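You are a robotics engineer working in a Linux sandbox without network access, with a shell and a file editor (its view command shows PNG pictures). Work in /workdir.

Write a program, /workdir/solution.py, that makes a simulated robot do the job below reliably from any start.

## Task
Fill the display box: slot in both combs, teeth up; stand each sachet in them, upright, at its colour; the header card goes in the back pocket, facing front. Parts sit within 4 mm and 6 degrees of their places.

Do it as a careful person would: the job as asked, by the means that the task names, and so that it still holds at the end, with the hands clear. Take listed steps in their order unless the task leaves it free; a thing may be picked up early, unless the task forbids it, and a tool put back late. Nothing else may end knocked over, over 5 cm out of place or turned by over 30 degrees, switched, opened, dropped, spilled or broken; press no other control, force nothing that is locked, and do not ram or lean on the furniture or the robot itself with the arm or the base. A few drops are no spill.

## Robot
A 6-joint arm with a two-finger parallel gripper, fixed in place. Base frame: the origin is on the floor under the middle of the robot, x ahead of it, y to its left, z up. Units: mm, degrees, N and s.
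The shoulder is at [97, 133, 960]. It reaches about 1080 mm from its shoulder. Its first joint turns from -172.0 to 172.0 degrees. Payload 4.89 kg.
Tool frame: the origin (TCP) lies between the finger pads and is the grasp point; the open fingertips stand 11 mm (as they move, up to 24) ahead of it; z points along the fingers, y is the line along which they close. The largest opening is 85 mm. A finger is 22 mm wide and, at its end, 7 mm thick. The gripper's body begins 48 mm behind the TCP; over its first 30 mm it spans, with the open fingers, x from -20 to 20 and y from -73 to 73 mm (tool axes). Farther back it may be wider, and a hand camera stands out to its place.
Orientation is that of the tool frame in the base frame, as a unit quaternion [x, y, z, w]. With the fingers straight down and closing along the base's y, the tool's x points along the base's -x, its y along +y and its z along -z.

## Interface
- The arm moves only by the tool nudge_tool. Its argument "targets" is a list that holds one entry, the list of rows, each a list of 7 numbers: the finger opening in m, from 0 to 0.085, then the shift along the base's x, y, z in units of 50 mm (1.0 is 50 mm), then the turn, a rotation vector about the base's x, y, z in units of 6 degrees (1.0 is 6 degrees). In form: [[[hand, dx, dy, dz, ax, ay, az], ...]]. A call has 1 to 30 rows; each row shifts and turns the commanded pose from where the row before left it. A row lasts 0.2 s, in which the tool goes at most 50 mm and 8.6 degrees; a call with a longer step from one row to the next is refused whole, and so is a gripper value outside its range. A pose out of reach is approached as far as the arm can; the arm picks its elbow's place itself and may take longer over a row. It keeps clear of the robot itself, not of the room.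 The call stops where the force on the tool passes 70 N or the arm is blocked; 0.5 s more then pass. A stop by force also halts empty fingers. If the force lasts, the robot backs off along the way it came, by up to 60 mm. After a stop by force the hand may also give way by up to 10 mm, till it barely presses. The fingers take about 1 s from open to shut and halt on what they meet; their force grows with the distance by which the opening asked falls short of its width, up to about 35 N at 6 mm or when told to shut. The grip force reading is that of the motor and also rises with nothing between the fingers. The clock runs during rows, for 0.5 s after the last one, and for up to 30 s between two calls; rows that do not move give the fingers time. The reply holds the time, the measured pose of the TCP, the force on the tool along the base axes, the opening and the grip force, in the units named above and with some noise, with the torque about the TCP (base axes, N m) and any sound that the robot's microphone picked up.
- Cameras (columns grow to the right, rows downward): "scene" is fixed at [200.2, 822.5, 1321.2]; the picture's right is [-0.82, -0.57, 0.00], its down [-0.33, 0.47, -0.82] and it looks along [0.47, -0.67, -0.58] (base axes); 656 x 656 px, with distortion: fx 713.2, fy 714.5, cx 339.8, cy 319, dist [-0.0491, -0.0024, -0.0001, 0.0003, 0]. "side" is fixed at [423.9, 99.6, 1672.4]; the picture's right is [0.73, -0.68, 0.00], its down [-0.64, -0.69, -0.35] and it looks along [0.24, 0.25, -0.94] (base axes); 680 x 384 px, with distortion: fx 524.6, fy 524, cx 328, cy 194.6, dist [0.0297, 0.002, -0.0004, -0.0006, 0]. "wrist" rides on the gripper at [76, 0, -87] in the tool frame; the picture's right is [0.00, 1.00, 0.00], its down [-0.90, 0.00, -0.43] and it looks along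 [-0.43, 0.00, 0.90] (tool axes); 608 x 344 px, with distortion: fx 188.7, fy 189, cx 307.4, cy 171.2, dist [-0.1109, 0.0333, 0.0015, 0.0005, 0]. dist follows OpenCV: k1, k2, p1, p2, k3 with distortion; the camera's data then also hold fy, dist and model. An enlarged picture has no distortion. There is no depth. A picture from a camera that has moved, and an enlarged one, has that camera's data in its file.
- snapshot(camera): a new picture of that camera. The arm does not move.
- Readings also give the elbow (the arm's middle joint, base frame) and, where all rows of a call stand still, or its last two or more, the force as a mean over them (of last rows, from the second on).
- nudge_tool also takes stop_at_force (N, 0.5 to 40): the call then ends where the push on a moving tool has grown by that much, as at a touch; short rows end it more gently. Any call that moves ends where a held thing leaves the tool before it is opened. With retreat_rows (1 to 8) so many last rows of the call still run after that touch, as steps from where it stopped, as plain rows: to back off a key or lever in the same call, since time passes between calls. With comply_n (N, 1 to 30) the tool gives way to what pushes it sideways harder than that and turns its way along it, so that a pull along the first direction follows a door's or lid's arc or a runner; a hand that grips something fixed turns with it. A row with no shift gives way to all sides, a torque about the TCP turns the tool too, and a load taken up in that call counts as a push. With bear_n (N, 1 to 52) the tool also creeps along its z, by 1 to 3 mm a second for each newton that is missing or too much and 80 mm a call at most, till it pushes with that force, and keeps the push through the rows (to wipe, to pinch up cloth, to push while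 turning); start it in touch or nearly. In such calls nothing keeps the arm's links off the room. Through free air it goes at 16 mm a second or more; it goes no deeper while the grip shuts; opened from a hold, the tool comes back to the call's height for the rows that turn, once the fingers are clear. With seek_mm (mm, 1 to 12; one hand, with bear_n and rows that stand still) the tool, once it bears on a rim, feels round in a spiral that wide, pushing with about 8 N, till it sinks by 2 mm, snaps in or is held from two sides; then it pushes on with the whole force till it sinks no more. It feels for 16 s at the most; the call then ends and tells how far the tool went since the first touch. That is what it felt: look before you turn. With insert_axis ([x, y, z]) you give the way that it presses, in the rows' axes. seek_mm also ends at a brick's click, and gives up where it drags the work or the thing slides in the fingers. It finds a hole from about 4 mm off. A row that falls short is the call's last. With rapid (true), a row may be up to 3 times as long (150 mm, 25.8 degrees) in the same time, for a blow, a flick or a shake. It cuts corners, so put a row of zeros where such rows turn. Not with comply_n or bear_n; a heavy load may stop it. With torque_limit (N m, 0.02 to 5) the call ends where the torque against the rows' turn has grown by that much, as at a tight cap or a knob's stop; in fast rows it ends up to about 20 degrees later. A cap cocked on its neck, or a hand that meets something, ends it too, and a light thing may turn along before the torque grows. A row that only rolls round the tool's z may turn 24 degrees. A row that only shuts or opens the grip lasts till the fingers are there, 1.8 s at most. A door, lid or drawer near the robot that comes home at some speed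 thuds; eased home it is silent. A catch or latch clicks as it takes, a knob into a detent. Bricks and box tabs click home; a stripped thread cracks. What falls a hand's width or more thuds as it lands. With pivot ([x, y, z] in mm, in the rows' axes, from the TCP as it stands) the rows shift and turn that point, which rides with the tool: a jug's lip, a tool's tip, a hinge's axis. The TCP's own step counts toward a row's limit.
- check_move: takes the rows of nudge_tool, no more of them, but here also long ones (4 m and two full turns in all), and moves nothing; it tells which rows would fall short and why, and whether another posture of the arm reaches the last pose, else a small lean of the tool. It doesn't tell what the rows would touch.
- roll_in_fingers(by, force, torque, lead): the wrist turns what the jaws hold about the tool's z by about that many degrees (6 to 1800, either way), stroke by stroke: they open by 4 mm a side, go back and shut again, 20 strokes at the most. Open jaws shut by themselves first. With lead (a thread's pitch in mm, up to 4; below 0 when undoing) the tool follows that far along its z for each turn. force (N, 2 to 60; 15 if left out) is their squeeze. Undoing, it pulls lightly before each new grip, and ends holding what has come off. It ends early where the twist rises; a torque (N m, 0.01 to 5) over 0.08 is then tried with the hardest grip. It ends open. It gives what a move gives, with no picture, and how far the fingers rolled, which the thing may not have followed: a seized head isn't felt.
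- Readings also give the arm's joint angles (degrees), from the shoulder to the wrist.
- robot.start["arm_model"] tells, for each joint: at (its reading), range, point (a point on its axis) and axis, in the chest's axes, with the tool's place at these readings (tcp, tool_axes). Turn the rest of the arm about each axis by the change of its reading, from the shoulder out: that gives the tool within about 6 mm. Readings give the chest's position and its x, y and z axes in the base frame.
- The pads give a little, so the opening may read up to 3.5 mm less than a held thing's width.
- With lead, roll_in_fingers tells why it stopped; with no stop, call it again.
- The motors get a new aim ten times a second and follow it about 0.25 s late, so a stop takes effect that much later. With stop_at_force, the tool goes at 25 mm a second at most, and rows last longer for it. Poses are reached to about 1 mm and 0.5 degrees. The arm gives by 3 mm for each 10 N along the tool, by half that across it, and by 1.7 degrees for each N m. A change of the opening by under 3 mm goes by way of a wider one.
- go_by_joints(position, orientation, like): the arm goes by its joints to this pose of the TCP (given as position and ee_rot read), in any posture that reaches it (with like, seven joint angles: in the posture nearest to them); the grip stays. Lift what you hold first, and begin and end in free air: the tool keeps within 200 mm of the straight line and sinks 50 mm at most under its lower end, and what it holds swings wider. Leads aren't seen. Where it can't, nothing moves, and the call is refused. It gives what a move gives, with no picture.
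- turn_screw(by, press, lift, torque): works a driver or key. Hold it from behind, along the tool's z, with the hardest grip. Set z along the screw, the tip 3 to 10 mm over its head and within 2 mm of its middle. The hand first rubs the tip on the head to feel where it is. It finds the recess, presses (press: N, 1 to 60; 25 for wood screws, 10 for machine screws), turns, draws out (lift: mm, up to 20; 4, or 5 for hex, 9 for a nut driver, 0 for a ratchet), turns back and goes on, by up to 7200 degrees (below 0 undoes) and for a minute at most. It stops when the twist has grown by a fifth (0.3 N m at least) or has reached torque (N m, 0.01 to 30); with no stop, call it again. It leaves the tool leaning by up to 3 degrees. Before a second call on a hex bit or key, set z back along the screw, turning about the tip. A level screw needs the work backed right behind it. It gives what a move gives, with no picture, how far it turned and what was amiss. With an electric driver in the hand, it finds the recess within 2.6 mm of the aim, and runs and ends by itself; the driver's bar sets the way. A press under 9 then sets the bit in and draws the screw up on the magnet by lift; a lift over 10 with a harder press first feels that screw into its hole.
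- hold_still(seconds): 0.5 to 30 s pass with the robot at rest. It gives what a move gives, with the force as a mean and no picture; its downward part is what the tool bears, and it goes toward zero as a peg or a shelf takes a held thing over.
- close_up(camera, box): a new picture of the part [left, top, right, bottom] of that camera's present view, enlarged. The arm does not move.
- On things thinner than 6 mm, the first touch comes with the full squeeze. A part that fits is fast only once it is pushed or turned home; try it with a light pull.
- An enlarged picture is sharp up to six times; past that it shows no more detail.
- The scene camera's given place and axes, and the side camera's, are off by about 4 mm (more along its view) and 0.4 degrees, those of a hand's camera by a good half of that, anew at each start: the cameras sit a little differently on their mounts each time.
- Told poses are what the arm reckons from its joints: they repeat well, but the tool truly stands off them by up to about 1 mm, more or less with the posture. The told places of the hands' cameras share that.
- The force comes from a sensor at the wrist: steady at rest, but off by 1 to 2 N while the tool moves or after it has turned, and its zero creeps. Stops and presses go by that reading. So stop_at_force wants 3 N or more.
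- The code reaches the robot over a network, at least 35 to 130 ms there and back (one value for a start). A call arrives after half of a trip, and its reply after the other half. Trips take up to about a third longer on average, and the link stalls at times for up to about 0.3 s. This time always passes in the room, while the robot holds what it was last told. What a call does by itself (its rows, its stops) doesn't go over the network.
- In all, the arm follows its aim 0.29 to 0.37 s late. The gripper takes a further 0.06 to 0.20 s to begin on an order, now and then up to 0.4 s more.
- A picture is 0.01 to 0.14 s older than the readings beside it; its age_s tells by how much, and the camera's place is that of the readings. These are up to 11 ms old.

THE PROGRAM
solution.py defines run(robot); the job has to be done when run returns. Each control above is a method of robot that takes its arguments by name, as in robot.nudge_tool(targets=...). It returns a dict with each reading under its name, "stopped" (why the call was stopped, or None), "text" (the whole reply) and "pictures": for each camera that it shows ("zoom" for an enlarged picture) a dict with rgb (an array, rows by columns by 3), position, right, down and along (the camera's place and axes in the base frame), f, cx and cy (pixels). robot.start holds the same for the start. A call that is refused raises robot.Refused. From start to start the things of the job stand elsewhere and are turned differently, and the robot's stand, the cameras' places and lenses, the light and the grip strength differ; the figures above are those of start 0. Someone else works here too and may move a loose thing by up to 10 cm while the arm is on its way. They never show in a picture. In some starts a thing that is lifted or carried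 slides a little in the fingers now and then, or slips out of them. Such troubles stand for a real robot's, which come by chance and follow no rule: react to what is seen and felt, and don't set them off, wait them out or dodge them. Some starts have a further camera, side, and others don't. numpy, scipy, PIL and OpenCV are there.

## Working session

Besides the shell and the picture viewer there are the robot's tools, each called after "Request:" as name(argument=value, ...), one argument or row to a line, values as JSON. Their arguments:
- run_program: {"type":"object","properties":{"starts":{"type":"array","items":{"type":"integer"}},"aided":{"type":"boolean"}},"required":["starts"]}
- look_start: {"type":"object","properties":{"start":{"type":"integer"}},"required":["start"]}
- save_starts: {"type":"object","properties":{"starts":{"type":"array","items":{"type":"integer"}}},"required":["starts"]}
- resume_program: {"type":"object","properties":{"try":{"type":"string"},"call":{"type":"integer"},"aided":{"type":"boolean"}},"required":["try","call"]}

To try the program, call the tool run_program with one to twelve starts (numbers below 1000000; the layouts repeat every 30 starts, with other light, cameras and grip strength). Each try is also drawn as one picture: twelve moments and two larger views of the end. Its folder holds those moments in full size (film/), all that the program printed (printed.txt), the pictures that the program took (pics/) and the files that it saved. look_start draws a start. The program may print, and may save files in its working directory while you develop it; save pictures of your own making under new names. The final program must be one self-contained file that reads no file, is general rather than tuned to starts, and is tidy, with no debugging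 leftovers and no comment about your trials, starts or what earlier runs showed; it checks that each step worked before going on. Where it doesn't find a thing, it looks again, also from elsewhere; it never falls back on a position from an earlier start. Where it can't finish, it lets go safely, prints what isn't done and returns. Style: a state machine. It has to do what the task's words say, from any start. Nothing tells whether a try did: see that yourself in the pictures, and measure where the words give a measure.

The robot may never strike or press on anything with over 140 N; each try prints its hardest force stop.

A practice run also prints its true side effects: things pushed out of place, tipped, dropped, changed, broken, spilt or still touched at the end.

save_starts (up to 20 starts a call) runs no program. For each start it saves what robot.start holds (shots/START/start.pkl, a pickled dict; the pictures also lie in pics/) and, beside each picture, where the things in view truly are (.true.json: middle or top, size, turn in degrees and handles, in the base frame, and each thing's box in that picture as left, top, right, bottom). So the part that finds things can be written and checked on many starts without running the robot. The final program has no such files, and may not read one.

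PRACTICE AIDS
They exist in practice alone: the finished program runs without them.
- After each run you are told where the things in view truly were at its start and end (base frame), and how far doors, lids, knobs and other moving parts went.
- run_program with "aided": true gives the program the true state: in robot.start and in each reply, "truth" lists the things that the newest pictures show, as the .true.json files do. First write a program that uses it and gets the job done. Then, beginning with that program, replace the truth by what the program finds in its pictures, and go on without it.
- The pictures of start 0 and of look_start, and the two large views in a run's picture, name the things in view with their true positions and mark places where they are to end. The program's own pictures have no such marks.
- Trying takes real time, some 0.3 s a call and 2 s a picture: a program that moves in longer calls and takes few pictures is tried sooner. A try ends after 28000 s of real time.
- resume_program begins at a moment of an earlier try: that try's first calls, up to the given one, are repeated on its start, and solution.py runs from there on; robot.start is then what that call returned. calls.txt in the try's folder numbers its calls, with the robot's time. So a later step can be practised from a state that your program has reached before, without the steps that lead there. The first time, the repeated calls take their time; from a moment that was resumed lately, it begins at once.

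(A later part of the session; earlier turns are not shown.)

```bash
cd /workdir/dev; cat p1_geometry.py p2_shapes.py p5_fallen.py; cat build.py x_lift.py
```

```text
"""Fill the display box with its two combs, the sachets and the header card.

Things are found by colour, then measured by fitting their known shapes to the edges in the
hand camera's pictures. Lengths are in mm and angles in degrees; poses are 4 x 4 matrices.
"""
import itertools
from collections import Counter
from dataclasses import dataclass, replace
from functools import cache, cached_property

import cv2
import numpy as np
from scipy.ndimage import gaussian_filter, gaussian_filter1d, map_coordinates, maximum_filter1d
from scipy.optimize import least_squares
from scipy.spatial.transform import Rotation

# ---------------------------------------------------------------- poses

X, Y, Z = np.eye(3)


def pose(x=0.0, y=0.0, z=0.0, rx=0.0, ry=0.0, rz=0.0):
    """A shift and a turn given as a rotation vector."""
    matrix = np.eye(4)
    matrix[:3, :3] = cv2.Rodrigues(np.radians([rx, ry, rz]))[0]
    matrix[:3, 3] = x, y, z
    return matrix


def twist(matrix):
    """The six numbers from which pose() makes this matrix."""
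    return np.r_[matrix[:3, 3], Rotation.from_matrix(matrix[:3, :3]).as_rotvec(degrees=True)]


def inverse(matrix):
    return np.linalg.inv(matrix)


def transform(matrix, points):
    return np.asarray(points, float) @ matrix[:3, :3].T + matrix[:3, 3]


def shifted(matrix, shift):
    """The pose moved by a vector of the base frame."""
    return pose(*shift) @ matrix


def turned(matrix, pivot, turn):
    """The pose turned about a point by a rotation vector, both of the base frame."""
    return pose(*pivot, *turn) @ pose(*-pivot) @ matrix


def heading(matrix):
    return np.degrees(np.arctan2(matrix[1, 0], matrix[0, 0]))


def wrapped(angle, period=360.0):
    return (angle + period / 2) % period - period / 2


def norm(vector):
    return float(np.linalg.norm(vector))


def grid(xs, ys, zs):
    return np.stack(np.meshgrid(xs, ys, zs, indexing="ij"), axis=-1).reshape(-1, 3).astype(float)


# ---------------------------------------------------------------- shapes of the things
# Each shape has its origin in the middle of its foot, x along its long side and z up.
# The box's y points to its back; the card's print faces -y.

BOX_HALF_X, BOX_HALF_Y, WALL, RIM, BACK_RIM, FLOOR = 107.0, 67.0, 3.0, 45.0, 57.0, 4.0
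INNER_Y = (-64.0, 56.0)
MIDDLE_Y = sum(INNER_Y) / 2
GUIDES_Y = (MIDDLE_Y + 30.0, MIDDLE_Y - 30.0)
POCKET_Y = 61.5
STRIPE, STRIPE_HALF_Y = 63.5, 56.8
PITCH, SLOT, SPINE, SLOTS = 21.4, 6.4, 12.0, 9
COMB_SIZE = (207.0, 4.0, 42.0)
SACHET_SIZE = (115.0, 5.0, 80.0)
CARD_SIZE = (150.0, 3.0, 135.0)
LABEL_HALF, LABEL_FOOT = 43.0, 24.0
RACK_FLOOR, RACK_TOP = 4.0, 28.0
COLOURS = ("green", "yellow", "red")


class Shape:
    """A hull to keep clear of, blocks that hide, and points on the edges that show in a picture."""

    def __init__(self, size, play=0.0):
        self.size = np.array(size, float)
        self.play = play            # how far it may lean out of its believed place
        self.hull = np.array([[self.size * (-0.5, -0.5, 0), self.size * (0.5, 0.5, 1)]])
        self.blocks = np.zeros((0, 2, 3))
        self.points, self.tangents, self.lighter = (np.zeros((0, 3)) for _ in range(3))

    def add_block(self, xs, ys, zs):
        block = np.sort(np.array([xs, ys, zs], float), axis=1).T
        self.blocks = np.concatenate([self.blocks, block[None]])

    def add_edge(self, start, end, lighter=(0, 0, 0), spacing=5.0):
        """lighter points along the face on the edge's lighter side, where that is known."""
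        start, end = np.array(start, float), np.array(end, float)
        count = max(1, round(norm(end - start) / spacing))
        steps = (np.arange(count)[:, None] + 0.5) / count
        self.points = np.r_[self.points, start + steps * (end - start)]
        self.tangents = np.r_[self.tangents, np.tile((end - start) / norm(end - start), (count, 1))]
        self.lighter = np.r_[self.lighter, np.tile(lighter, (count, 1))]

    def add_top(self, xs, ys, z, spacing=5.0):
        """The outline of a light face that looks up."""
        (x0, x1), (y0, y1) = sorted(xs), sorted(ys)
        self.add_edge((x0, y0, z), (x1, y0, z), Y, spacing)
        self.add_edge((x0, y1, z), (x1, y1, z), -Y, spacing)
        self.add_edge((x0, y0, z), (x0, y1, z), X, spacing)
        self.add_edge((x1, y0, z), (x1, y1, z), -X, spacing)

    def skin(self, spacing=10.0):
        """Points on the faces of the blocks."""
        clouds = []
        for low, high in self.blocks:
            points = grid(*(np.linspace(a, b, int((b - a) / spacing) + 2) for a, b in zip(low, high)))
            clouds.append(points[np.any((points == low) | (points == high), axis=1)])
        return np.concatenate(clouds)


def box_shape():
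    shape = Shape((2 * BOX_HALF_X, 2 * BOX_HALF_Y, BACK_RIM))
    outer, inner, back = BOX_HALF_X, BOX_HALF_X - WALL, BOX_HALF_Y - WALL
    shape.add_block((-outer, outer), (-BOX_HALF_Y, INNER_Y[0]), (0, RIM))
    shape.add_block((-outer, outer), (INNER_Y[1], INNER_Y[1] + WALL), (0, RIM))
    shape.add_block((-outer, outer), (back, BOX_HALF_Y), (0, BACK_RIM))
    shape.hull = np.array([[(-outer, -BOX_HALF_Y, 0), (outer, back, RIM)], shape.blocks[-1]])
    shape.add_top((-outer, outer), (back, BOX_HALF_Y), BACK_RIM)
    shape.add_edge((-outer, -BOX_HALF_Y, RIM), (outer, -BOX_HALF_Y, RIM), Y)
    for side in (-1, 1):
        shape.add_block((side * inner, side * outer), (-BOX_HALF_Y, back), (0, RIM))
        shape.add_edge((side * outer, -BOX_HALF_Y, RIM), (side * outer, back, RIM), -side * X, 2.5)
        gaps = [INNER_Y[0], GUIDES_Y[1] - 9, GUIDES_Y[1] + 9, GUIDES_Y[0] - 9, GUIDES_Y[0] + 9, INNER_Y[1]]
        for y0, y1 in zip(gaps[::2], gaps[1::2]):
            shape.add_edge((side * inner, y0, RIM), (side * inner, y1, RIM), side * X, 2.5)
        for guide, way in itertools.product(GUIDES_Y, (-1, 1)):
            rib_x, rib_y = (side * (inner - 8), side * inner), guide + way * 8.5
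            shape.add_block(rib_x, (guide + way * 4.0, rib_y), (0, RIM))
            shape.add_edge((rib_x[0], rib_y, RIM), (rib_x[1], rib_y, RIM), -way * Y, 2.5)
        for x in (side * 0.5 * STRIPE, side * 1.5 * STRIPE):
            shape.add_edge((x, MIDDLE_Y - STRIPE_HALF_Y, FLOOR), (x, MIDDLE_Y + STRIPE_HALF_Y, FLOOR))
        y = MIDDLE_Y + side * STRIPE_HALF_Y
        shape.add_edge((-1.5 * STRIPE, y, FLOOR), (1.5 * STRIPE, y, FLOOR))
    return shape


def comb_shape():
    shape = Shape(COMB_SIZE)
    half_x, half_y, top = shape.size / (2, 2, 1)
    bevel_x, shoulder = 3.0, top - 5.0
    shape.add_block((-half_x, half_x), (-half_y, half_y), (0, SPINE))
    for middle in (np.arange(SLOTS + 1) - SLOTS / 2) * PITCH:
        x0, x1 = np.clip(middle + np.array([-1, 1]) * (PITCH - SLOT) / 2, -half_x, half_x)
        shape.add_block((x0, x1), (-half_y, half_y), (0, shoulder))
        shape.add_block((x0 + bevel_x, x1 - bevel_x), (-half_y, half_y), (0, top))
        shape.add_top((x0 + bevel_x, x1 - bevel_x), (-half_y, half_y), top, 2.5)
        for x, way in ((x0, 1), (x1, -1)):
            shape.add_edge((x, -half_y, shoulder), (x, half_y, shoulder), (way * bevel_x, 0, 5.0), 2.0)
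            for y in (-half_y, half_y):
                shape.add_edge((x, y, SPINE), (x, y, shoulder), spacing=12.0)
    for middle in (np.arange(SLOTS) - (SLOTS - 1) / 2) * PITCH:
        shape.add_top((middle - SLOT / 2, middle + SLOT / 2), (-half_y, half_y), SPINE, 4.0)
    return shape


def sachet_shape(hidden):
    """hidden is how much of it a rack covers."""
    shape = Shape(SACHET_SIZE, play=2.5)
    half_x, _, top = shape.size / (2, 2, 1)
    shape.add_block((1 - half_x, half_x - 1), (-0.2, 0.2), (1, top - 1))
    shape.add_block((-38, 38), (-2, 2), (10, top - 10))
    for half, z in ((half_x, 0.0), (LABEL_HALF, LABEL_FOOT), (half_x, top)):
        if z >= hidden:
            shape.add_edge((-half, 0, z), (half, 0, z), spacing=4.0)
    for side in (-1, 1):
        shape.add_edge((side * half_x, 0, hidden), (side * half_x, 0, top), spacing=4.0)
        for y in (-1.0, 1.0):
            shape.add_edge((side * LABEL_HALF, y, max(hidden, LABEL_FOOT)), (side * LABEL_HALF, y, top), spacing=4.0)
    return shape


def card_shape():
    shape = Shape(CARD_SIZE)
    half_x, half_y, top = shape.size / (2, 2, 1)
    shape.add_block((-half_x, half_x), (-half_y, half_y), (0, top))
    for y in (-half_y, half_y):
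        shape.add_edge((-half_x, y, top), (half_x, y, top), spacing=4.0)
        for x in (-half_x, half_x):
            shape.add_edge((x, y, RACK_TOP), (x, y, top), spacing=4.0)
    return shape


def hand_shape(opening):
    """The gripper in the tool frame: its body, then each finger from the tip back."""
    shape = Shape((40, 146, 100))
    half, rise = opening / 2, 13.0 * (opening / 85.0) ** 2.5
    shape.add_block((-20, 20), (-73, 73), (-100, -48))
    for side in (-1, 1):
        shape.add_block((-11, 11), (side * half, side * (half + 7.5)), (-14 - rise, 24 - rise))
        shape.add_block((-11, 11), (side * half, side * (half + 14)), (-14 - rise, 18 - rise))
        shape.add_block((-18, 18), (side * 0.8 * half, side * (half + 30)), (-35 - rise, -13 - rise))
        shape.add_block((-20, 20), (side * 0.4 * half, side * (0.6 * half + 46)), (-55 - rise, -30 - rise))
    return shape


def wrist_shape():
    """What stands behind the fingers: knuckles, body, camera and the arm's last link."""
    shape = Shape((150, 146, 290))
    shape.add_block((-14, 14), (-33, 33), (-24, -17))
    shape.add_block((-14, 14), (-52, 52), (-40, -26))
    shape.add_block((-20, 20), (-73, 73), (-78, -42))
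    shape.add_block((-45, 45), (-45, 45), (-290, -78))
    shape.add_block((-57, 100), (-20, 20), (-115, -75))
    return shape


BOX, COMB, CARD = box_shape(), comb_shape(), card_shape()
SACHET, LOOSE_SACHET = sachet_shape(RACK_TOP), sachet_shape(0.0)


class Body:
    """A thing and where it is believed to be. It rides along with its holder, if it has one."""

    def __init__(self, name, shape, local, colour=None, holder=None):
        self.name, self.shape, self.colour = name, shape, colour
        self.holder, self.local = holder, local

    @property
    def pose(self):
        return self.local if self.holder is None else self.holder.pose @ self.local

    @pose.setter
    def pose(self, matrix):
        self.local = matrix if self.holder is None else inverse(self.holder.pose) @ matrix

    def attach(self, holder):
        matrix, self.holder = self.pose, holder
        self.pose = matrix

    def corners(self):
        half_x, half_y, height = self.shape.size / (2, 2, 1)
        return transform(self.pose, grid((-half_x, half_x), (-half_y, half_y), (0, height)))

    def distance(self, points):
        """From the nearest of the points to the thing's hull."""
        local = transform(inverse(self.pose), points)
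        return min(np.linalg.norm(local - np.clip(local, low, high), axis=1).min() for low, high in self.shape.hull)


# ---------------------------------------------------------------- finding a sachet that has fallen
# The views vote, cell by cell of the space, for colour that no known thing explains. A plate
# of the label's size is fitted to the votes, and then the whole sachet to its edges.

CELL, FALL_HEIGHT = 5.0, 160.0
TO_MIDDLE, TO_LABEL = pose(z=SACHET_SIZE[2] / 2), pose(z=(SACHET_SIZE[2] + LABEL_FOOT) / 2)
ON_LABEL = grid(np.linspace(-37, 37, 6), 0, np.linspace(-22, 22, 4))
OFF_LABEL = np.r_[grid((-50, 50), 0, np.linspace(-22, 22, 4)), grid(np.linspace(-37, 37, 5), 0, (-35, 35))]


def explained(view, colour, bodies):
    """One where the view shows that colour on a known thing."""
    mask = np.zeros(view.rgb.shape[:2], np.float32)
    for body in bodies:
        if body.shape is BOX:
            xs = (body.colour.index(colour) - 1) * STRIPE + np.arange(-34, 35, 2)
            points = np.r_[grid(xs, np.arange(*INNER_Y, 2), FLOOR), grid(xs, -BOX_HALF_Y, np.arange(0, RIM, 2))]
        elif colour == (body.colour or "green") and body.shape is not COMB:
            points = body.shape.skin(3.0)
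        else:
            continue
        points = transform(body.pose, points)
        columns, rows = view.project(points[view.shows(points, bodies, body)]).astype(int).T
        mask[rows, columns] = 1.0
    return cv2.dilate(mask, np.ones((7, 7)))


def votes_for(colour, points, views, bodies):
    """From 1 where all views show unexplained colour to -1 where none shows the colour; hidden points count as 0."""
    votes = np.zeros(len(points))
    for view in views:
        shade = cv2.morphologyEx(view.colours[colour], cv2.MORPH_CLOSE, np.ones((11, 11)))
        evidence = shade * (2 - 0.85 * explained(view, colour, bodies)) - 1
        seen = view.shows(points, bodies)
        columns, rows = np.round(view.project(points[seen])).astype(int).T
        votes[seen] += evidence[rows, columns] / len(views)
    return votes


def label_poses(votes, cells, count):
    """Poses of the label that the votes favour: unlike ones among random trials, each bettered by trials round it."""
    def ranked(middles, turns):
        on, off = (map_coordinates(votes, np.moveaxis(middles[:, None] + offsets - cells[0], -1, 0) / CELL, order=1, cval=-1.0)
                   for offsets in (np.einsum("nij,pj->npi", turns.as_matrix(), points) for points in (ON_LABEL, OFF_LABEL)))
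        ranks = np.argsort(0.6 * off.mean(axis=1) - on.mean(axis=1))
        return middles[ranks], turns[ranks]

    random = np.random.default_rng(0)
    likely = np.maximum(gaussian_filter(np.maximum(votes, 0) ** 2, 1.5), 1e-6).ravel() ** 2
    middles, turns = ranked(cells[random.choice(len(cells), 60000, p=likely / likely.sum())],
                            Rotation.from_quat(random.normal(size=(60000, 4))))
    for _ in range(count):
        tried = middles[:1], turns[:1]
        for spread in (7.0, 5.0, 4.0, 3.0, 2.0, 1.0):
            parents = np.arange(1500) % min(len(tried[0]), 15)
            scatter = random.normal(0, spread, (2, len(parents), 3))
            tried = ranked(tried[0][parents] + scatter[0] / 2, Rotation.from_rotvec(scatter[1], degrees=True) * tried[1][parents])
        yield pose(*tried[0][0], *tried[1][0].as_rotvec(degrees=True))
        unlike = (np.linalg.norm(middles - middles[0], axis=1) > 25) | (np.abs(turns.apply(Y) @ turns[0].apply(Y)) < 0.9)
        middles, turns = middles[unlike], turns[unlike]


def find_fallen(colour, guess, views, centre, radius, bodies):
    """The likeliest pose of a sachet, at the guess or within radius of the centre on the table, and how well it fits."""
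    steps, heights = np.arange(-radius, radius, CELL), np.arange(0, FALL_HEIGHT, CELL)
    cells = grid(steps, steps, heights) + centre
    votes = votes_for(colour, cells, views, bodies).reshape(len(steps), len(steps), len(heights))
    searches, fitted = [(6, 5, 6, 0, 5, 0), (0, 6, 3, 8, 0, 5), (3, 2, 3, 3, 3, 2)], {}
    for label in itertools.chain([guess @ TO_LABEL], label_poses(votes, cells, 6)):
        for turn in (0, 180):
            sachet = Body(f"{colour} sachet", LOOSE_SACHET, label @ pose(ry=turn) @ inverse(TO_LABEL), colour)
            fitted[sachet] = fit_edges(sachet, views, bodies, searches, (8, 8, 8, 8, 8, 8))
            fitted[sachet] *= ramp(colour_match(sachet, views, bodies), 0.0, 0.7) * min(1.0, 1.1 + 0.3 * sachet.pose[2, 2])
        if max(fitted.values()) > SURE_FIT:
            break
    sachet = max(fitted, key=fitted.get)
    return sachet.pose, fitted[sachet]
import glob,sys,re,os
os.chdir(os.path.dirname(os.path.abspath(__file__)))
src=''.join(open(f).read().rstrip('\n')+'\n\n\n' for f in sorted(glob.glob('p[0-9]_*.py'))).rstrip('\n')+'\n'
if 'final' not in sys.argv:
    states=re.findall(r'    def (\w+)\(self\):',src[src.index('    # -- states'):])
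    states=[s for s in states if re.search(r'self\.%s\b(?!\()'%s,src)]
    src+=open('monitor.py').read().replace('STATES',' '.join(states))
    for extra in sys.argv[1:]: src+=open(extra).read()
open('../solution.py','w').write(src); compile(src,'solution.py','exec'); print(len(src.split('\n')),'lines')

# ---- experiment: let sachets fall over their racks
DROP_AT = (0, 2, 4, 6)
_dropped, _carries = set(), [0]
_carry0 = Job.carry
def _carry(self):
    if self.part.shape is SACHET and self.place not in _dropped:
        _dropped.add(self.place); _carries[0] += 1
        r = np.random.default_rng(int(abs(self.box.pose[0, 3]) * 1000) + _carries[0])
        if (_carries[0] - 1 + int(self.box.pose[1, 3])) % 2 == 0:
            foot = self.handling.origin @ pose(0, r.choice([-1, 1]) * r.uniform(2, 5), r.uniform(35, 80), r.uniform(-2, 2), r.uniform(-4, 4), r.uniform(-2, 2))
            self.arm.move(foot @ inverse(self.part.local), step=15)
            self.arm.set_fingers(12.0); self.arm.move(shifted(self.arm.aim, 30 * Z)); self.arm.set_fingers(0.0)
            seen = {}
            for cam in ("scene", "wrist"):
                for t in self.robot.r.snapshot(camera=cam)["truth"]:
                    if t["name"].endswith(" sachet") and (t.get("tilt", 9) > 6 or min(abs(t["centre"][2] - 764), abs(t["centre"][2] - 776)) > 1): seen[tuple(t["centre"])] = t
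            for t in seen.values(): _log("FALLEN", {k: v for k, v in t.items() if k != "box"})
            raise Mishap("dropped")
    return _carry0(self)
_carry.__name__ = "carry"; Job.carry = _carry
```

```bash
cd /workdir/dev; cat p3_fit.py p4_find.py; ls /workdir; ls /workdir/dev
```

```text
# ---------------------------------------------------------------- measuring in pictures

def lens_matrix(picture):
    return np.array([[picture["f"], 0, picture["cx"]], [0, picture["fy"], picture["cy"]], [0, 0, 1]], float)


class View:
    """An undistorted picture. mount is the camera's six-number offset from its told pose."""

    def __init__(self, picture, mount=None, hand=None):
        self.rgb = np.asarray(picture["rgb"], np.float32)
        self.f, self.centre = picture["f"], np.array([picture["cx"], picture["cy"]])
        if "dist" in picture:
            self.rgb = cv2.undistort(self.rgb, lens_matrix(picture), np.array(picture["dist"], float), None,
                                     lens_matrix(dict(picture, fy=self.f)))
        axes = np.array([picture["right"], picture["down"], picture["along"]], float).T
        self.told = pose(*picture["position"])
        self.told[:3, :3] = Rotation.from_matrix(axes).as_matrix()
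        self.mount = np.zeros(6) if mount is None else mount
        self.hand = hand

    @property
    def pose(self):
        return self.told @ pose(*self.mount)

    def project(self, points, camera=None):
        local = transform(inverse(self.pose if camera is None else camera), points)
        return self.centre + self.f * local[..., :2] / np.maximum(local[..., 2:], 1.0)

    def shows(self, points, bodies, own=None, border=3):
        """Which points of the body own lie in the picture, hidden neither by a body nor by the hand."""
        pixels = self.project(points)
        seen = np.all((pixels >= border) & (pixels < np.array(self.rgb.shape[1::-1]) - border), axis=1)
        for body in [*bodies, *([self.hand] if self.hand else [])]:
            back = inverse(body.pose)
            starts = transform(back, points[seen])[:, None]
            rays = transform(back, self.pose[:3, 3]) - starts
            rays[rays == 0] = 1e-9
            margin = (0.0 if body is own else body.shape.play) - 0.1
            low = (body.shape.blocks[:, 0] - margin - starts) / rays
            high = (body.shape.blocks[:, 1] + margin - starts) / rays
            enter, leave = np.minimum(low, high).max(axis=2), np.maximum(low, high).min(axis=2)
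            seen[seen] = ~np.any((np.maximum(enter, 0.002) < leave) & (enter < 0.9), axis=1)
        return seen

    def sample(self, image, pixels):
        pixels = np.asarray(pixels, np.float32)
        return cv2.remap(image, pixels[..., 0], pixels[..., 1], cv2.INTER_LINEAR, borderMode=cv2.BORDER_REPLICATE)

    @cached_property
    def colours(self):
        return colour_maps(self.rgb)

    @cached_property
    def uncovered(self):
        """One where the picture shows the room, zero on the hand and on the border."""
        height, width = self.rgb.shape[:2]
        pixels = grid(np.linspace(0, width - 1, 80), np.linspace(0, height - 1, 60), 0)
        rays = np.c_[(pixels[:, :2] - self.centre) / self.f, np.ones(len(pixels))]
        seen = self.shows(transform(self.pose, 300 * rays), []).reshape(80, 60).T
        return cv2.resize(seen.astype(np.float32), (width, height), interpolation=cv2.INTER_NEAREST)


class Trace:
    """The visible edge points of a body in one view, and the contrast across each."""

    STEP = 0.5

    def __init__(self, view, body, others):
        self.view = view
        points = transform(body.pose, body.shape.points)
        tangents, lighter = body.shape.tangents @ body.pose[:3, :3].T, body.shape.lighter @ body.pose[:3, :3].T
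        pixels = view.project(points)
        along = view.project(points + tangents) - pixels
        length = np.linalg.norm(along, axis=1)
        scale = view.f / np.linalg.norm(points - view.pose[:3, 3], axis=1)
        self.seen = view.shows(points, {body, *others}, body) & (length > 0.15 * scale)
        self.points, self.pixels = points[self.seen], pixels[self.seen]
        self.along = along[self.seen] / length[self.seen, None]
        self.across = self.along[:, ::-1] * (1, -1)
        towards = view.project(self.points + 0.1 * lighter[self.seen]) - self.pixels
        self.polarity = np.sign(np.round(np.sum(towards * self.across, axis=1), 3))

    def scan(self, reach):
        """Measure the contrast up to reach pixels to either side of each point."""
        self.half = int(np.ceil(reach / self.STEP)) + 2
        offsets = np.arange(-self.half - 6, self.half + 7) * self.STEP
        line = self.pixels[:, None] + offsets[:, None] * self.across[:, None]
        profile = np.mean([self.view.sample(self.view.rgb, line + k * self.along[:, None])
                           for k in (-2, -1, 0, 1, 2)], axis=0)
        slope = gaussian_filter1d(profile, 0.7 / self.STEP, axis=1, order=1)[:, 6:-6] / self.STEP
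        level = gaussian_filter1d(profile.mean(axis=2), 2 / self.STEP, axis=1)[:, 6:-6]
        self.slope = np.linalg.norm(slope, axis=2)
        contrast = self.slope / (level + 25)
        wrong_way = self.polarity[:, None] * slope.sum(axis=2) < 0
        self.strength = np.where(wrong_way, 0.3, 1.0) * contrast ** 2 / (contrast ** 2 + 0.07 ** 2)
        self.peaks = np.zeros(self.slope.shape, bool)
        self.peaks[:, 1:-1] = (self.slope[:, 1:-1] >= self.slope[:, :-2]) & (self.slope[:, 1:-1] > self.slope[:, 2:])

    def nearest_edges(self, reach):
        """The offset in pixels and the strength of the best edge near each point."""
        self.scan(reach)
        offsets = np.arange(-self.half, self.half + 1) * self.STEP
        merit = self.peaks * self.strength * np.exp(-0.5 * (offsets / (0.7 * reach)) ** 2)
        rows, best = np.arange(len(merit)), np.clip(merit.argmax(axis=1), 1, 2 * self.half - 1)
        before, peak, after = (self.slope[rows, best + k] for k in (-1, 0, 1))
        fraction = np.clip(0.5 * (before - after) / np.minimum(before - 2 * peak + after, -1e-6), -0.5, 0.5)
        return offsets[best] + fraction * self.STEP, (self.peaks * self.strength)[rows, best]

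    def sensitivity(self, frame):
        """Pixels across each edge for a unit of each of the six motions of a frame."""
        arms = self.points - frame[:3, 3]
        motions = [*frame[:3, :3].T, *(np.radians(np.cross(axis, arms)) for axis in frame[:3, :3].T)]
        return np.stack([np.sum((self.view.project(self.points + 0.1 * motion) - self.pixels) * self.across, axis=1)
                         for motion in motions], axis=1) / 0.1


def traces_of(body, views, others):
    traces = [Trace(view, body, others) for view in views]
    return [trace for trace in traces if len(trace.points) >= 4]


def search_edges(body, views, others, spans, frame):
    """Try the motions of the frame within spans on a grid; move the body by the best one."""
    traces = traces_of(body, views, others)
    if not traces:
        return
    spans = np.array(spans, float)
    gains = np.concatenate([trace.sensitivity(frame) for trace in traces])
    sweep = spans * np.sqrt(np.mean(gains ** 2, axis=0))
    step = 0.6
    while np.prod(2 * np.ceil(sweep / step) + 1) * len(gains) > 1.5e7:
        step *= 1.15
    axes = [np.linspace(-span, span, 2 * int(np.ceil(pixels / step)) + 1) for span, pixels in zip(spans, sweep)]
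    motions = np.stack(np.meshgrid(*axes, indexing="ij"), axis=-1).reshape(-1, 6).astype(np.float32)
    for trace in traces:
        trace.scan(min(150.0, (np.abs(gains) @ spans).max()) + 2)
    ridges = np.concatenate([trace.peaks * trace.strength for trace in traces])
    ridges = maximum_filter1d(ridges, 1 + 2 * int(step / Trace.STEP), axis=1)
    ridges = gaussian_filter1d(ridges, max(0.6, 0.5 * step) / Trace.STEP, axis=1).astype(np.float32)
    half = traces[0].half
    score = np.zeros(len(motions), np.float32)
    for ridge, gain in zip(ridges, (gains / Trace.STEP).astype(np.float32)):
        score += ridge.take((motions @ gain + (half + 0.5)).astype(np.int32), mode="clip")
    score *= 1 - 0.02 * np.sum((motions / np.maximum(spans, 1e-6)) ** 2, axis=1)
    body.pose = frame @ pose(*motions[score.argmax()]) @ inverse(frame) @ body.pose


def fit_edges(body, views, others, searches, spread):
    """Move the body onto its edges; return the share of them that agree, along the axis where it is least.

    searches lists the spans of coarse searches, and spread how far each of the six motions
    is expected to go. Both are in the body's axes, about the middle of its top.
    """
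    offset = pose(z=body.shape.size[2])
    start = body.pose @ offset
    for spans in searches:
        search_edges(body, views, others, spans, body.pose @ offset)
    stiffness = 1 / np.maximum(spread, 1e-3) ** 2
    for reach in (2.5, 2.0, 1.5, 1.5):
        traces = traces_of(body, views, others)
        if not traces:
            return 0.0
        frame = body.pose @ offset
        gains = np.concatenate([trace.sensitivity(frame) for trace in traces])
        offsets, strengths = np.concatenate([trace.nearest_edges(reach) for trace in traces], axis=1)
        gone, motion = twist(inverse(start) @ frame), np.zeros(6)
        for _ in range(5):
            weights = strengths / (1 + ((offsets - gains @ motion) / (0.35 * reach)) ** 2)
            weighted = gains.T * weights
            motion = np.linalg.solve(weighted @ gains + np.diag(stiffness), weighted @ offsets - stiffness * gone)
        body.pose = frame @ pose(*motion) @ inverse(offset)
    agree = (np.abs(offsets - gains @ motion) < 1.0) & (strengths > 0.35)
    votes = gains[:, :3] ** 2 / np.sum(gains[:, :3] ** 2, axis=1, keepdims=True)
    return float(np.min((agree @ votes + 4 * agree.mean()) / (votes.sum(axis=0) + 4)))


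def calibrate(box, views, least):
    """Find the hand camera's offset, and the box's pose, from views of the box, at least so many of which must fit."""
    mount = views[0].mount
    matches = []
    for view in views:
        seen = Body(box.name, BOX, box.pose, box.colour)
        if fit_edges(seen, [view], [], [(16, 16, 0, 0, 0, 2.5), (2, 2, 7, 0, 0, 0)], (9, 9, 5, 0.6, 0.6, 3)) < 0.6:
            continue
        trace = Trace(view, seen, [])
        offsets, strengths = trace.nearest_edges(1.5)
        matches.append((view, transform(inverse(seen.pose), trace.points), trace.across,
                        trace.pixels + offsets[:, None] * trace.across, np.sqrt(strengths)))
    if len(matches) < least:
        return False
    start = box.pose
    spread = np.r_[2.5, 2.5, 2.5, 0.25, 0.25, 0.25, 20, 20, 10, 5, np.tile([0.3, 0.3, 0.3, 0.05, 0.05, 0.05], len(matches))]

    def box_pose(values):
        return start @ pose(*values[6:9], 0, 0, values[9])

    def misfits(values):
        parts = [values / spread]
        for (view, points, across, pixels, weights), play in zip(matches, values[10:].reshape(-1, 6)):
            camera = view.told @ pose(*values[:6]) @ pose(*play)
            off = np.sum((view.project(transform(box_pose(values), points), camera) - pixels) * across, axis=1)
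            parts.append(weights * np.sign(off) * np.sqrt(2 * np.hypot(1, off / 0.5) - 2) * 0.5)
        return np.concatenate(parts)

    values = least_squares(misfits, np.zeros(len(spread)), x_scale=spread, diff_step=1e-4).x
    if np.abs(values / spread).max() > 5:
        return False
    mount[:] = values[:6]
    box.pose = box_pose(values)
    return True


# ---------------------------------------------------------------- finding by colour
# A pattern lists (colour, weight, points): where a thing shows that colour, and, with a
# weight below zero, where round it the colour has to end.

FAIR_FIT, SURE_FIT = 0.6, 0.8


def ramp(values, zero, one):
    return np.clip((values - zero) / (one - zero), 0, 1)


def colour_maps(rgb):
    """How well each pixel fits each of the colours that the things have."""
    hue, saturation, value = cv2.split(cv2.cvtColor(cv2.GaussianBlur(rgb, (0, 0), 0.8) / 255, cv2.COLOR_RGB2HSV))
    hue = wrapped(hue - 60) + 60
    maps = {
        "green": ramp(hue, 59, 80) * ramp(hue, 190, 170) * ramp(saturation, 0.12, 0.25),
        "yellow": ramp(hue, 22, 30) * ramp(hue, 76, 64) * ramp(saturation + hue / 70, 1.22, 1.36),
        "red": ramp(hue, -30, -15) * ramp(hue, 21, 11) * ramp(saturation, 0.42, 0.58),
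        "white": ramp(saturation, 0.28, 0.15) * ramp(value, 0.4, 0.7),
    }
    maps["print"] = np.maximum.reduce([maps[colour] for colour in COLOURS])
    return maps


def box_pattern(stripes):
    ys = MIDDLE_Y + np.linspace(-1, 1, 5) * (STRIPE_HALF_Y - 7)
    xs = np.linspace(-1, 1, 3) * (STRIPE / 2 - 6)
    pattern = [(colour, 1 / 3, grid(k * STRIPE + xs, ys, FLOOR)) for k, colour in enumerate(stripes, -1)]
    ring = np.r_[grid(np.array([-1, 1]) * (1.5 * STRIPE + 7), ys, FLOOR),
                 grid(np.linspace(-80, 80, 6), MIDDLE_Y + np.array([-1, 1]) * (STRIPE_HALF_Y + 8), FLOOR)]
    return pattern + [("print", -0.7, ring)]


def comb_pattern():
    teeth, top = (np.arange(SLOTS + 1) - SLOTS / 2) * PITCH, COMB_SIZE[2]
    beyond = grid(np.array([-1, 1]) * (teeth[-1] + PITCH), 0, top)
    return [("white", 1.0, grid(teeth, 0, top)), ("white", -0.8, grid(teeth, (-11, 11), top)),
            ("white", -0.2, grid(teeth[1:] - PITCH / 2, 0, top)), ("white", -0.2, beyond)]


def sheet_pattern(colour, half_length, top, depths):
    """An upright sheet whose colour reaches its upper edge, and is bare of print at two depths under it."""
    xs = np.linspace(-1, 1, 7) * (half_length - depths[0])
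    upper, lower = top - np.array(depths)
    beyond = grid(np.array([-1, 1]) * (half_length + 6), 0, (upper, lower))
    return [(colour, 0.65, grid(xs, 0, upper)), (colour, 0.35, grid(xs, 0, lower)),
            (colour, -0.6, grid(xs, 0, top + 9)), (colour, -0.4, beyond)]


def pattern_of(body):
    if body.shape is BOX:
        return box_pattern(body.colour)
    if body.shape is COMB:
        return comb_pattern()
    if body.shape is CARD:
        return sheet_pattern("green", CARD_SIZE[0] / 2, CARD_SIZE[2], (12, 48))
    return sheet_pattern(body.colour, LABEL_HALF, SACHET_SIZE[2], (6, 36))


def colour_at(views, colour, points):
    """The mean over the views of a colour at an array of points; zero where no view shows one."""
    total, count = np.zeros((2, *points.shape[:-1]), np.float32)
    for view in views:
        pixels = view.project(points)
        valid = view.sample(view.uncovered, pixels)
        total += valid * view.sample(view.colours[colour], pixels)
        count += valid
    return total / np.maximum(count, 1.0)


def candidates(pattern, views, centre, radius, yaws, cell=2.0, count=1):
    """The best (score, pose) of a pattern that stands level with the centre, within radius of it."""
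    half = int(radius / cell)
    margin = int(max(np.linalg.norm(points[:, :2], axis=1).max() for _, _, points in pattern) / cell) + 2
    steps = np.arange(-half - margin, half + margin + 1) * cell
    plane = (grid(steps, steps, 0) + centre).reshape(len(steps), len(steps), 3)
    layers = {(colour, z): None for colour, _, points in pattern for z in points[:, 2]}
    layers = {(colour, z): colour_at(views, colour, plane + z * Z) for colour, z in layers}
    size = 2 * half + 1
    best, best_yaw = np.full((2, size, size), -1.0, np.float32)
    for yaw in yaws:
        score = np.zeros((size, size), np.float32)
        for colour, weight, points in pattern:
            cells = np.round(transform(pose(rz=yaw), points)[:, :2] / cell).astype(int) + margin
            score += weight / len(points) * sum(layers[colour, z][i:i + size, j:j + size]
                                                for (i, j), z in zip(cells, points[:, 2]))
        best_yaw[score > best] = yaw
        best = np.maximum(best, score)
    peaks = np.argwhere((best == cv2.dilate(best, np.ones((9, 9)))) & (best > 0.1))
    peaks = sorted(peaks, key=lambda peak: -best[tuple(peak)])[:count]
    return [(float(best[i, j]), pose(*plane[i + margin, j + margin], 0, 0, best_yaw[i, j])) for i, j in peaks]


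def colour_match(body, views, others):
    """The share of the body's visible coloured points that show their colour."""
    matches = []
    for view, (colour, weight, points) in itertools.product(views, pattern_of(body)):
        points = transform(body.pose, points)
        points = points[view.shows(points, [other for other in others if other is not body])]
        if weight > 0 and len(points):
            matches.extend(view.sample(view.colours[colour], view.project(points)[None])[0])
    return float(np.mean(matches)) if matches else 0.0


def measure(body, views, others, slack=4.0):
    """Refit a body that stands within slack of where it is believed; return how well it fits, zero if it is not there."""
    believed = body.pose
    turn = np.degrees(slack / (body.shape.size[0] / 2))
    search = (slack, slack, 0, 0, 0, turn)
    if body.shape is BOX:
        agreement = fit_edges(body, views, others, [search], np.array([slack, slack, 1, 0, 0, turn]) / 8)
        there = agreement > 0.62
    elif body.shape is COMB:
        agreement = fit_edges(body, views, others, [search], (slack, slack, 1.0, 0.7, 0.2, turn))
        there = agreement > 0.5
    else:
        searches = [(slack, slack + 4, 0, 5, 0, turn), (1.5, 1.5, 1.5, 3, 0, 0.8)]
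        agreement = fit_edges(body, views, others, searches, (slack, slack + 4, 1.0, 3.0, 0.2, turn))
        there = agreement > 0.4 and colour_match(body, views, others) > 0.2
    if not there:
        body.pose = believed
    return agreement * there


def locate(part, views, others):
    """Measure a part from where it is believed and, unless that is a sure fit, from spots round there."""
    believed, fits = part.pose, []
    for shift in ((0, 0), *itertools.product((-6, 6), (-8, 0, 8))):
        part.pose = believed @ pose(*shift)
        fits.append((measure(part, views, others, 5.0), part.pose))
        if fits[-1][0] > SURE_FIT:
            break
    agreement, best = max(fits, key=lambda fit: fit[0])
    part.pose = best if agreement else believed
    return agreement


def stripe_orders():
    return [COLOURS[k:] + COLOURS[:k] for k in range(len(COLOURS))]


def box_candidates(views, centre, radius, heights, cell, count=1):
    """Boxes whose floor stripes would explain the views, the likeliest first."""
    found = [(score, Body("display box", BOX, matrix, stripes))
             for stripes, height in itertools.product(stripe_orders(), heights)
             for score, matrix in candidates(box_pattern(stripes), views, np.r_[centre[:2], height], radius,
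                                             np.arange(0, 360, 1.25 * cell), cell, count)]
    return [box for score, box in sorted(found, key=lambda entry: -entry[0]) if score > 0.45]


def face_box(box, views):
    """The box fitted to its edges, either way round, or None if neither way fits."""
    about_stripes = pose(0, MIDDLE_Y, 0, rz=180) @ pose(0, -MIDDLE_Y, 0)
    options = [box, Body(box.name, BOX, box.pose @ about_stripes, box.colour[::-1])]
    searches = [(8, 8, 0, 0, 0, 4), (3, 3, 14, 0, 0, 0), (3, 3, 2, 0, 0, 1)]
    agreements = [np.mean([fit_edges(option, [view], [], searches, (8, 8, 10, 0, 0, 4)) for view in views])
                  for option in options]
    return options[np.argmax(agreements)] if max(agreements) > 0.5 else None


def face_card(card, views, others):
    """Turn the card's frame so that its print faces -y; return whether a face was seen well enough."""
    lettering = grid(np.linspace(-55, 55, 56), 0, np.linspace(0.45, 0.9, 25) * CARD_SIZE[2])
    points, vote = transform(card.pose, lettering), 0.0
    for view in views:
        eye = transform(inverse(card.pose), view.pose[:3, 3]) - lettering.mean(axis=0)
        seen = view.shows(points, [other for other in others if other is not card])
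        if abs(eye[1]) > 0.25 * norm(eye) and seen.mean() > 0.7:
            shade = np.log(view.sample(view.rgb, view.project(points).reshape(56, 25, 2)).mean(axis=2) + 10)
            detail = (shade - cv2.GaussianBlur(shade, (0, 0), 3)).ravel()[seen].std()
            vote += -eye[1] / norm(eye) * np.clip(np.log(detail / 0.09), -1, 1)
    if vote < 0:
        card.pose = card.pose @ pose(rz=180)
    return abs(vote) > 0.1


def overlaps(part, others):
    length, _, height = part.shape.size
    points = transform(part.pose, grid(np.linspace(-0.4, 0.4, 15) * length, 0, (RACK_TOP, height - 10)))
    return any(body.distance(points) < 6 for body in others)


def find_standing(shape, colour, wanted, views, centre, radius, others):
    """Up to so many parts of one sort that stand in racks and are not among the others, the surest first."""
    name = {COMB: "comb", CARD: "header card"}.get(shape, f"{colour} sachet")
    pattern, fitted = pattern_of(Body(name, shape, None, colour)), {}
    for score, matrix in candidates(pattern, views, centre, radius, np.arange(0, 180, 3), count=wanted + 6):
        part = Body(name, shape, matrix, colour)
        if score > 0.3 and not overlaps(part, others):
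            agreement = measure(part, views, [*others, *fitted], 14.0 if shape is CARD else 8.0)
            if agreement > 0.5 and (shape is not CARD or face_card(part, views, others)):
                fitted[part] = agreement + colour_match(part, views, others)
    found = []
    for part in sorted(fitted, key=fitted.get, reverse=True):
        if not overlaps(part, [*others, *found]):
            found.append(part)
    return found[:wanted]
cases027.pkl
dev
dev_v1
dev_v2
dev_v3
dev_v4
dev_v5
dev_v6
dev_v7
found027.pkl
ls_truth.py
montage.py
pics
runs
shots
solution.py
start0
aided1.py
base.py
build.py
bundle.py
cal0.pkl
cases.py
devlib.py
e1.py
e2.py
e3.py
e4.py
e5.py
e6.py
e7.py
explore2.py
explore3.py
finals.py
fits.py
geo.py
m1.py
m2.py
monitor.py
p1_geometry.py
p2_shapes.py
p3_fit.py
p4_find.py
p5_fallen.py
p6_arm.py
p7_plan.py
p8_rescue.py
p9_job.py
probe.py
reach.py
reach2.py
rep.py
rep2.py
show.py
slides.py
sub.py
t1.py
t10.py
t11.py
t12.py
t13.py
t14.py
t15.py
t16.py
t17.py
t18.py
t19.py
t2.py
t20.py
t21.py
t22.py
t23.py
t24.py
t25.py
t26.py
t27.py
t28.py
t29.py
t3.py
t30.py
t31.py
t32.py
t33.py
t34.py
t35.py
t36.py
t37.py
t38.py
t39.py
t4.py
t40.py
t41.py
t42.py
t43.py
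t44.py
t45.py
t46.py
t5.py
t6.py
t7.py
t8.py
t9.py
tile.py
x_card.py
x_drop.py
x_flat.py
x_lean.py
x_lift.py
x_quick.py
```

```bash
cd /workdir; ls runs | tail -5; ls runs/030*; cat dev/rep2.py; cat dev/monitor.py
```

```text
030_start40
030_start44
030_start48
030_start51
030_start56
runs/030_start31:
calls.txt
film
film.png
log.txt
pics
printed.txt
shots.pkl
solution.py

runs/030_start34:
calls.txt
film
film.png
log.txt
pics
printed.txt
shots.pkl
solution.py

runs/030_start37:
calls.txt
film
film.png
log.txt
pics
printed.txt
shots.pkl
solution.py

runs/030_start40:
calls.txt
film
film.png
log.txt
pics
printed.txt
shots.pkl
solution.py

runs/030_start44:
calls.txt
film
film.png
log.txt
pics
printed.txt
shots.pkl
solution.py

runs/030_start48:
calls.txt
film
film.png
log.txt
pics
printed.txt
shots.pkl
solution.py

runs/030_start51:
calls.txt
film
film.png
log.txt
pics
printed.txt
shots.pkl
solution.py

runs/030_start56:
calls.txt
film
film.png
log.txt
pics
printed.txt
shots.pkl
solution.py
import sys,re,glob,ast
for run in sorted(glob.glob('/workdir/runs/%s_start*'%sys.argv[1]),key=lambda r:int(r.split('start')[1])):
    if len(sys.argv)>2 and run.split('start')[1] not in sys.argv[2:]: continue
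    L=open(run+'/log.txt').read().split('\n'); print(run[14:]); st=''; seen=[]; last=None; shot=0
    for i,l in enumerate(L):
        m=re.search(r'shot (\d+)',l)
        if m: shot=int(m.group(1))
        if l.startswith('STATE'): st=l[6:].split()[0]
        o=None
        if l.startswith('FALLEN'):
            t=ast.literal_eval(l[7:])
            if any(max(abs(a-b) for a,b in zip(t['centre'],c))<6 for c in seen): continue
            seen.append(t['centre']); o='FALLEN %s %s yaw %s tilt %s z %s'%(t['name'][:4],[int(c) for c in t['centre']],t.get('yaw'),t.get('tilt'),t['foot_top_z'])
        elif l.startswith(('PRINT','Traceback','TRUE')) and 'dropped at' not in l and 'carry: the held' not in l: o=st+' :: '+l.replace('PRINT ','')[:135]
        if o and o!=last: print('  ',i+1,'s%d'%shot,o)
        if o: last=o


# ================================================================ development monitor
import pickle as _pk, time as _time, traceback as _tb
_LOG = open("log.txt", "w"); _SHOTS = []; _TRUTH = [None]; _STATE = ["start"]
np.set_printoptions(precision=1, suppress=True, linewidth=200)
def _log(*a): print(*a, file=_LOG, flush=True)
_print = print
def print(*a, **k):
    if "file" in k: _print(*a, **k)
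    else: _log("PRINT", *a)
_NAMES = {"comb": "card comb", "green sachet": "mint sachet", "yellow sachet": "chamomile sachet", "red sachet": "hibiscus sachet"}
def _true(body):
    c = transform(body.pose, body.shape.size * (0, 0, .5))
    T = [t for t in (_TRUTH[0] or []) if t["name"] == _NAMES.get(body.name.split(" in ")[0].replace("back ", "").replace("front ", ""), body.name) and "yaw" in t]
    if not T: return ""
    t = min(T, key=lambda t: norm(t["centre"] - c))
    return "err %s yaw %.1f tilt %s/%.1f" % ((c - t["centre"]) @ pose(rz=heading(body.pose))[:3, :3], wrapped(heading(body.pose) - t["yaw"], 180 if body.shape in (COMB, SACHET) else 360), t["tilt"], lean_of(body.pose))
class _Robot:
    def __init__(s, r): s.r = r; s.start = r.start; s.Refused = r.Refused; s.n = 0; s.last = r.start; _TRUTH[0] = r.start.get("truth"); s.seen = {}
    def __getattr__(s, name):
        def call(**k):
            out = getattr(s.r, name)(**k); s.n += 1
            if out.get("truth"): _TRUTH[0] = out["truth"]
            if name == "nudge_tool":
                s.last = out; rows = np.array(k["targets"][0])
                extra = [l for l in out["text"].split("\n") if l.split(":")[0] not in ("time_s", "position", "ee_rot", "contact_force", "torque", "gripper_width", "finger_force", "joint angles", "elbow", "chest position", "chest axes", "joints allow a turn about the tool's z of", "mean force")]
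                _log("    #%d t%.0f n%d d%s -> %s F%s T%s w%.1f q7 %.0f %s" % (s.n, out["time_s"], len(rows), rows[:, 1:4].sum(0) * 50, out["position"], out["contact_force"], out["torque"], out["gripper_width"], out["joint angles"][-1], " | ".join(e[:110] for e in extra)))
            if out.get("pictures"):
                for cam, pic in out["pictures"].items():
                    pic = dict(pic); pic["jpg"] = cv2.imencode(".jpg", pic.pop("rgb"), [cv2.IMWRITE_JPEG_QUALITY, 96, cv2.IMWRITE_JPEG_SAMPLING_FACTOR, cv2.IMWRITE_JPEG_SAMPLING_FACTOR_444])[1]
                    _SHOTS.append(dict(tag=_STATE[0], cam=k.get("camera"), pic=pic, p=s.last["position"], q=s.last["ee_rot"], w=s.last["gripper_width"], t=s.last["time_s"], truth=out.get("truth"), call=s.n, mount=_JOB[0].arm.mount.copy(),
                                       bodies=[(b.name.split(" in ")[0].replace("back ", "").replace("front ", ""), b.colour, b.pose.copy(), "arm" if b.holder is _JOB[0].arm else "box" if b.holder else None) for b in _JOB[0].bodies]))
                    _log("    #%d shot %d f %.0f" % (s.n, len(_SHOTS) - 1, pic["f"]))
            return out
        return call
_JOB = [None]
_fit = fit_edges
def fit_edges(body, views, others, searches, spread):
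    p0 = body.pose.copy(); a = _fit(body, views, others, searches, spread)
    _log("  fit %s v%d agree %.2f colour %.2f moved %s %s" % (body.name.split(" in ")[0].replace("back ", "").replace("front ", ""), len(views), a, colour_match(body, views, others), twist(inverse(p0) @ body.pose), _true(body)))
    return a
_choose = choose_grip
def choose_grip(*a):
    r = _choose(*a); _log("  grip", r and (r[0][:3, 3], Rotation.from_matrix((r[0] @ DOWN)[:3, :3]).as_euler("ZYX", degrees=True), r[1])); return r
_ff = find_fallen
def find_fallen(colour, guess, views, centre, radius, bodies):
    t = _time.process_time(); r = _ff(colour, guess, views, centre, radius, bodies); b = Body(colour + " sachet", SACHET, r[0], colour)
    if b: _log("PRINT found %.2f" % r[1], transform(b.pose, (0, 0, 40)), "yaw %.0f tilt %.0f lean %.0f z %s" % (heading(b.pose) % 180, np.degrees(np.arccos(b.pose[2, 2])), lean_of(b.pose), np.round([b.corners()[:, 2].min(), b.corners()[:, 2].max()])), _true(b), "cpu %.0f" % (_time.process_time() - t))
    else: _log("PRINT found nothing")
    _SHOTS[-1]["seek"] = (colour, centre, b.pose)
    return r
_cp = choose_rescue
def choose_rescue(*a):
    t = _time.process_time(); r = _cp(*a); _log("PRINT rescue", r and "open %.0f at %s tilt %.0f/%.0f slot %s" % (r[0].opening, r[1][:3, 3], tilt_of(a[0].pose @ r[1]), tilt_of(r[2] @ r[3] @ r[1]), r[2][:2, 3]), "cpu %.0f" % (_time.process_time() - t)); return r
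def _wrap(name):
    f = getattr(Job, name)
    def g(self):
        _STATE[0] = name + (" " + self.part.name if self.part else "")
        _log("STATE", _STATE[0], "|", self.place and self.place.name, "cpu %.0f" % _time.process_time())
        r = f(self)
        if name == "calibrate_camera": _log("  mount", np.round(self.arm.mount, 2).tolist())
        return r
    g.__name__ = name; setattr(Job, name, g)
for _n in "STATES".split(): _wrap(_n)
_move = Arm.move
def _mv(self, *targets, **k):
    r = _move(self, *targets, **k)
    if targets and not r: _log("      miss", twist(inverse(targets[-1]) @ self.pose)[:3], np.round(twist(inverse(targets[-1]) @ self.pose)[3:], 2).tolist())
    return r
Arm.move = _mv
def _judge(job):
    if not _TRUTH[0] or not job.box: return
    T = {}
    for cam in ("scene", "wrist"):
        for t in job.robot.snapshot(camera=cam)["truth"]: T[t["name"], tuple(np.round(t["centre"]))] = t
    b = [t for t in T.values() if t["name"] == "display box"][0]
    B = pose(*b["centre"][:2], 720, rz=b["yaw"]); worst = [0, 0]; bad = []
    for p in job.places:
        name = _NAMES.get(p.name.split(" in ")[0].replace("back ", "").replace("front ", ""), p.name)
        c = transform(B @ p.local, p.shape.size * (0, 0, .5)); ts = [t for t in T.values() if t["name"] == name]
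        if not ts: bad.append(p.name + " unseen"); continue
        t = min(ts, key=lambda t: norm(t["centre"] - c)); e = (t["centre"] - c) @ (B @ p.local)[:3, :3]
        yaw = wrapped(t.get("yaw", 0) - heading(B @ p.local), 360 if p.shape is CARD else 180)
        _log("  final", p.name, e, "tilt", t["tilt"], "yaw %.1f" % yaw)
        worst = np.maximum(worst, [norm(e), np.hypot(t["tilt"], yaw)])
        if norm(e) > 4 or np.hypot(t["tilt"], yaw) > 6: bad.append("%s %s %s/%.0f" % (p.name, e, t["tilt"], yaw))
    _log("TRUE", "BAD" if bad else "ok", worst, bad)
def run(robot):
    _JOB[0] = Job(_Robot(robot))
    try: _JOB[0].run(); _judge(_JOB[0])
    except Exception: _log(_tb.format_exc()); _print(_tb.format_exc()[-600:])
    finally: _pk.dump(dict(shots=_SHOTS), open("shots.pkl", "wb"))
```

```bash
cd /workdir; for d in runs/030*48*; do echo $d; tail -60 $d/printed.txt | cut -c1-220; done
```

```text
runs/030_start48
```

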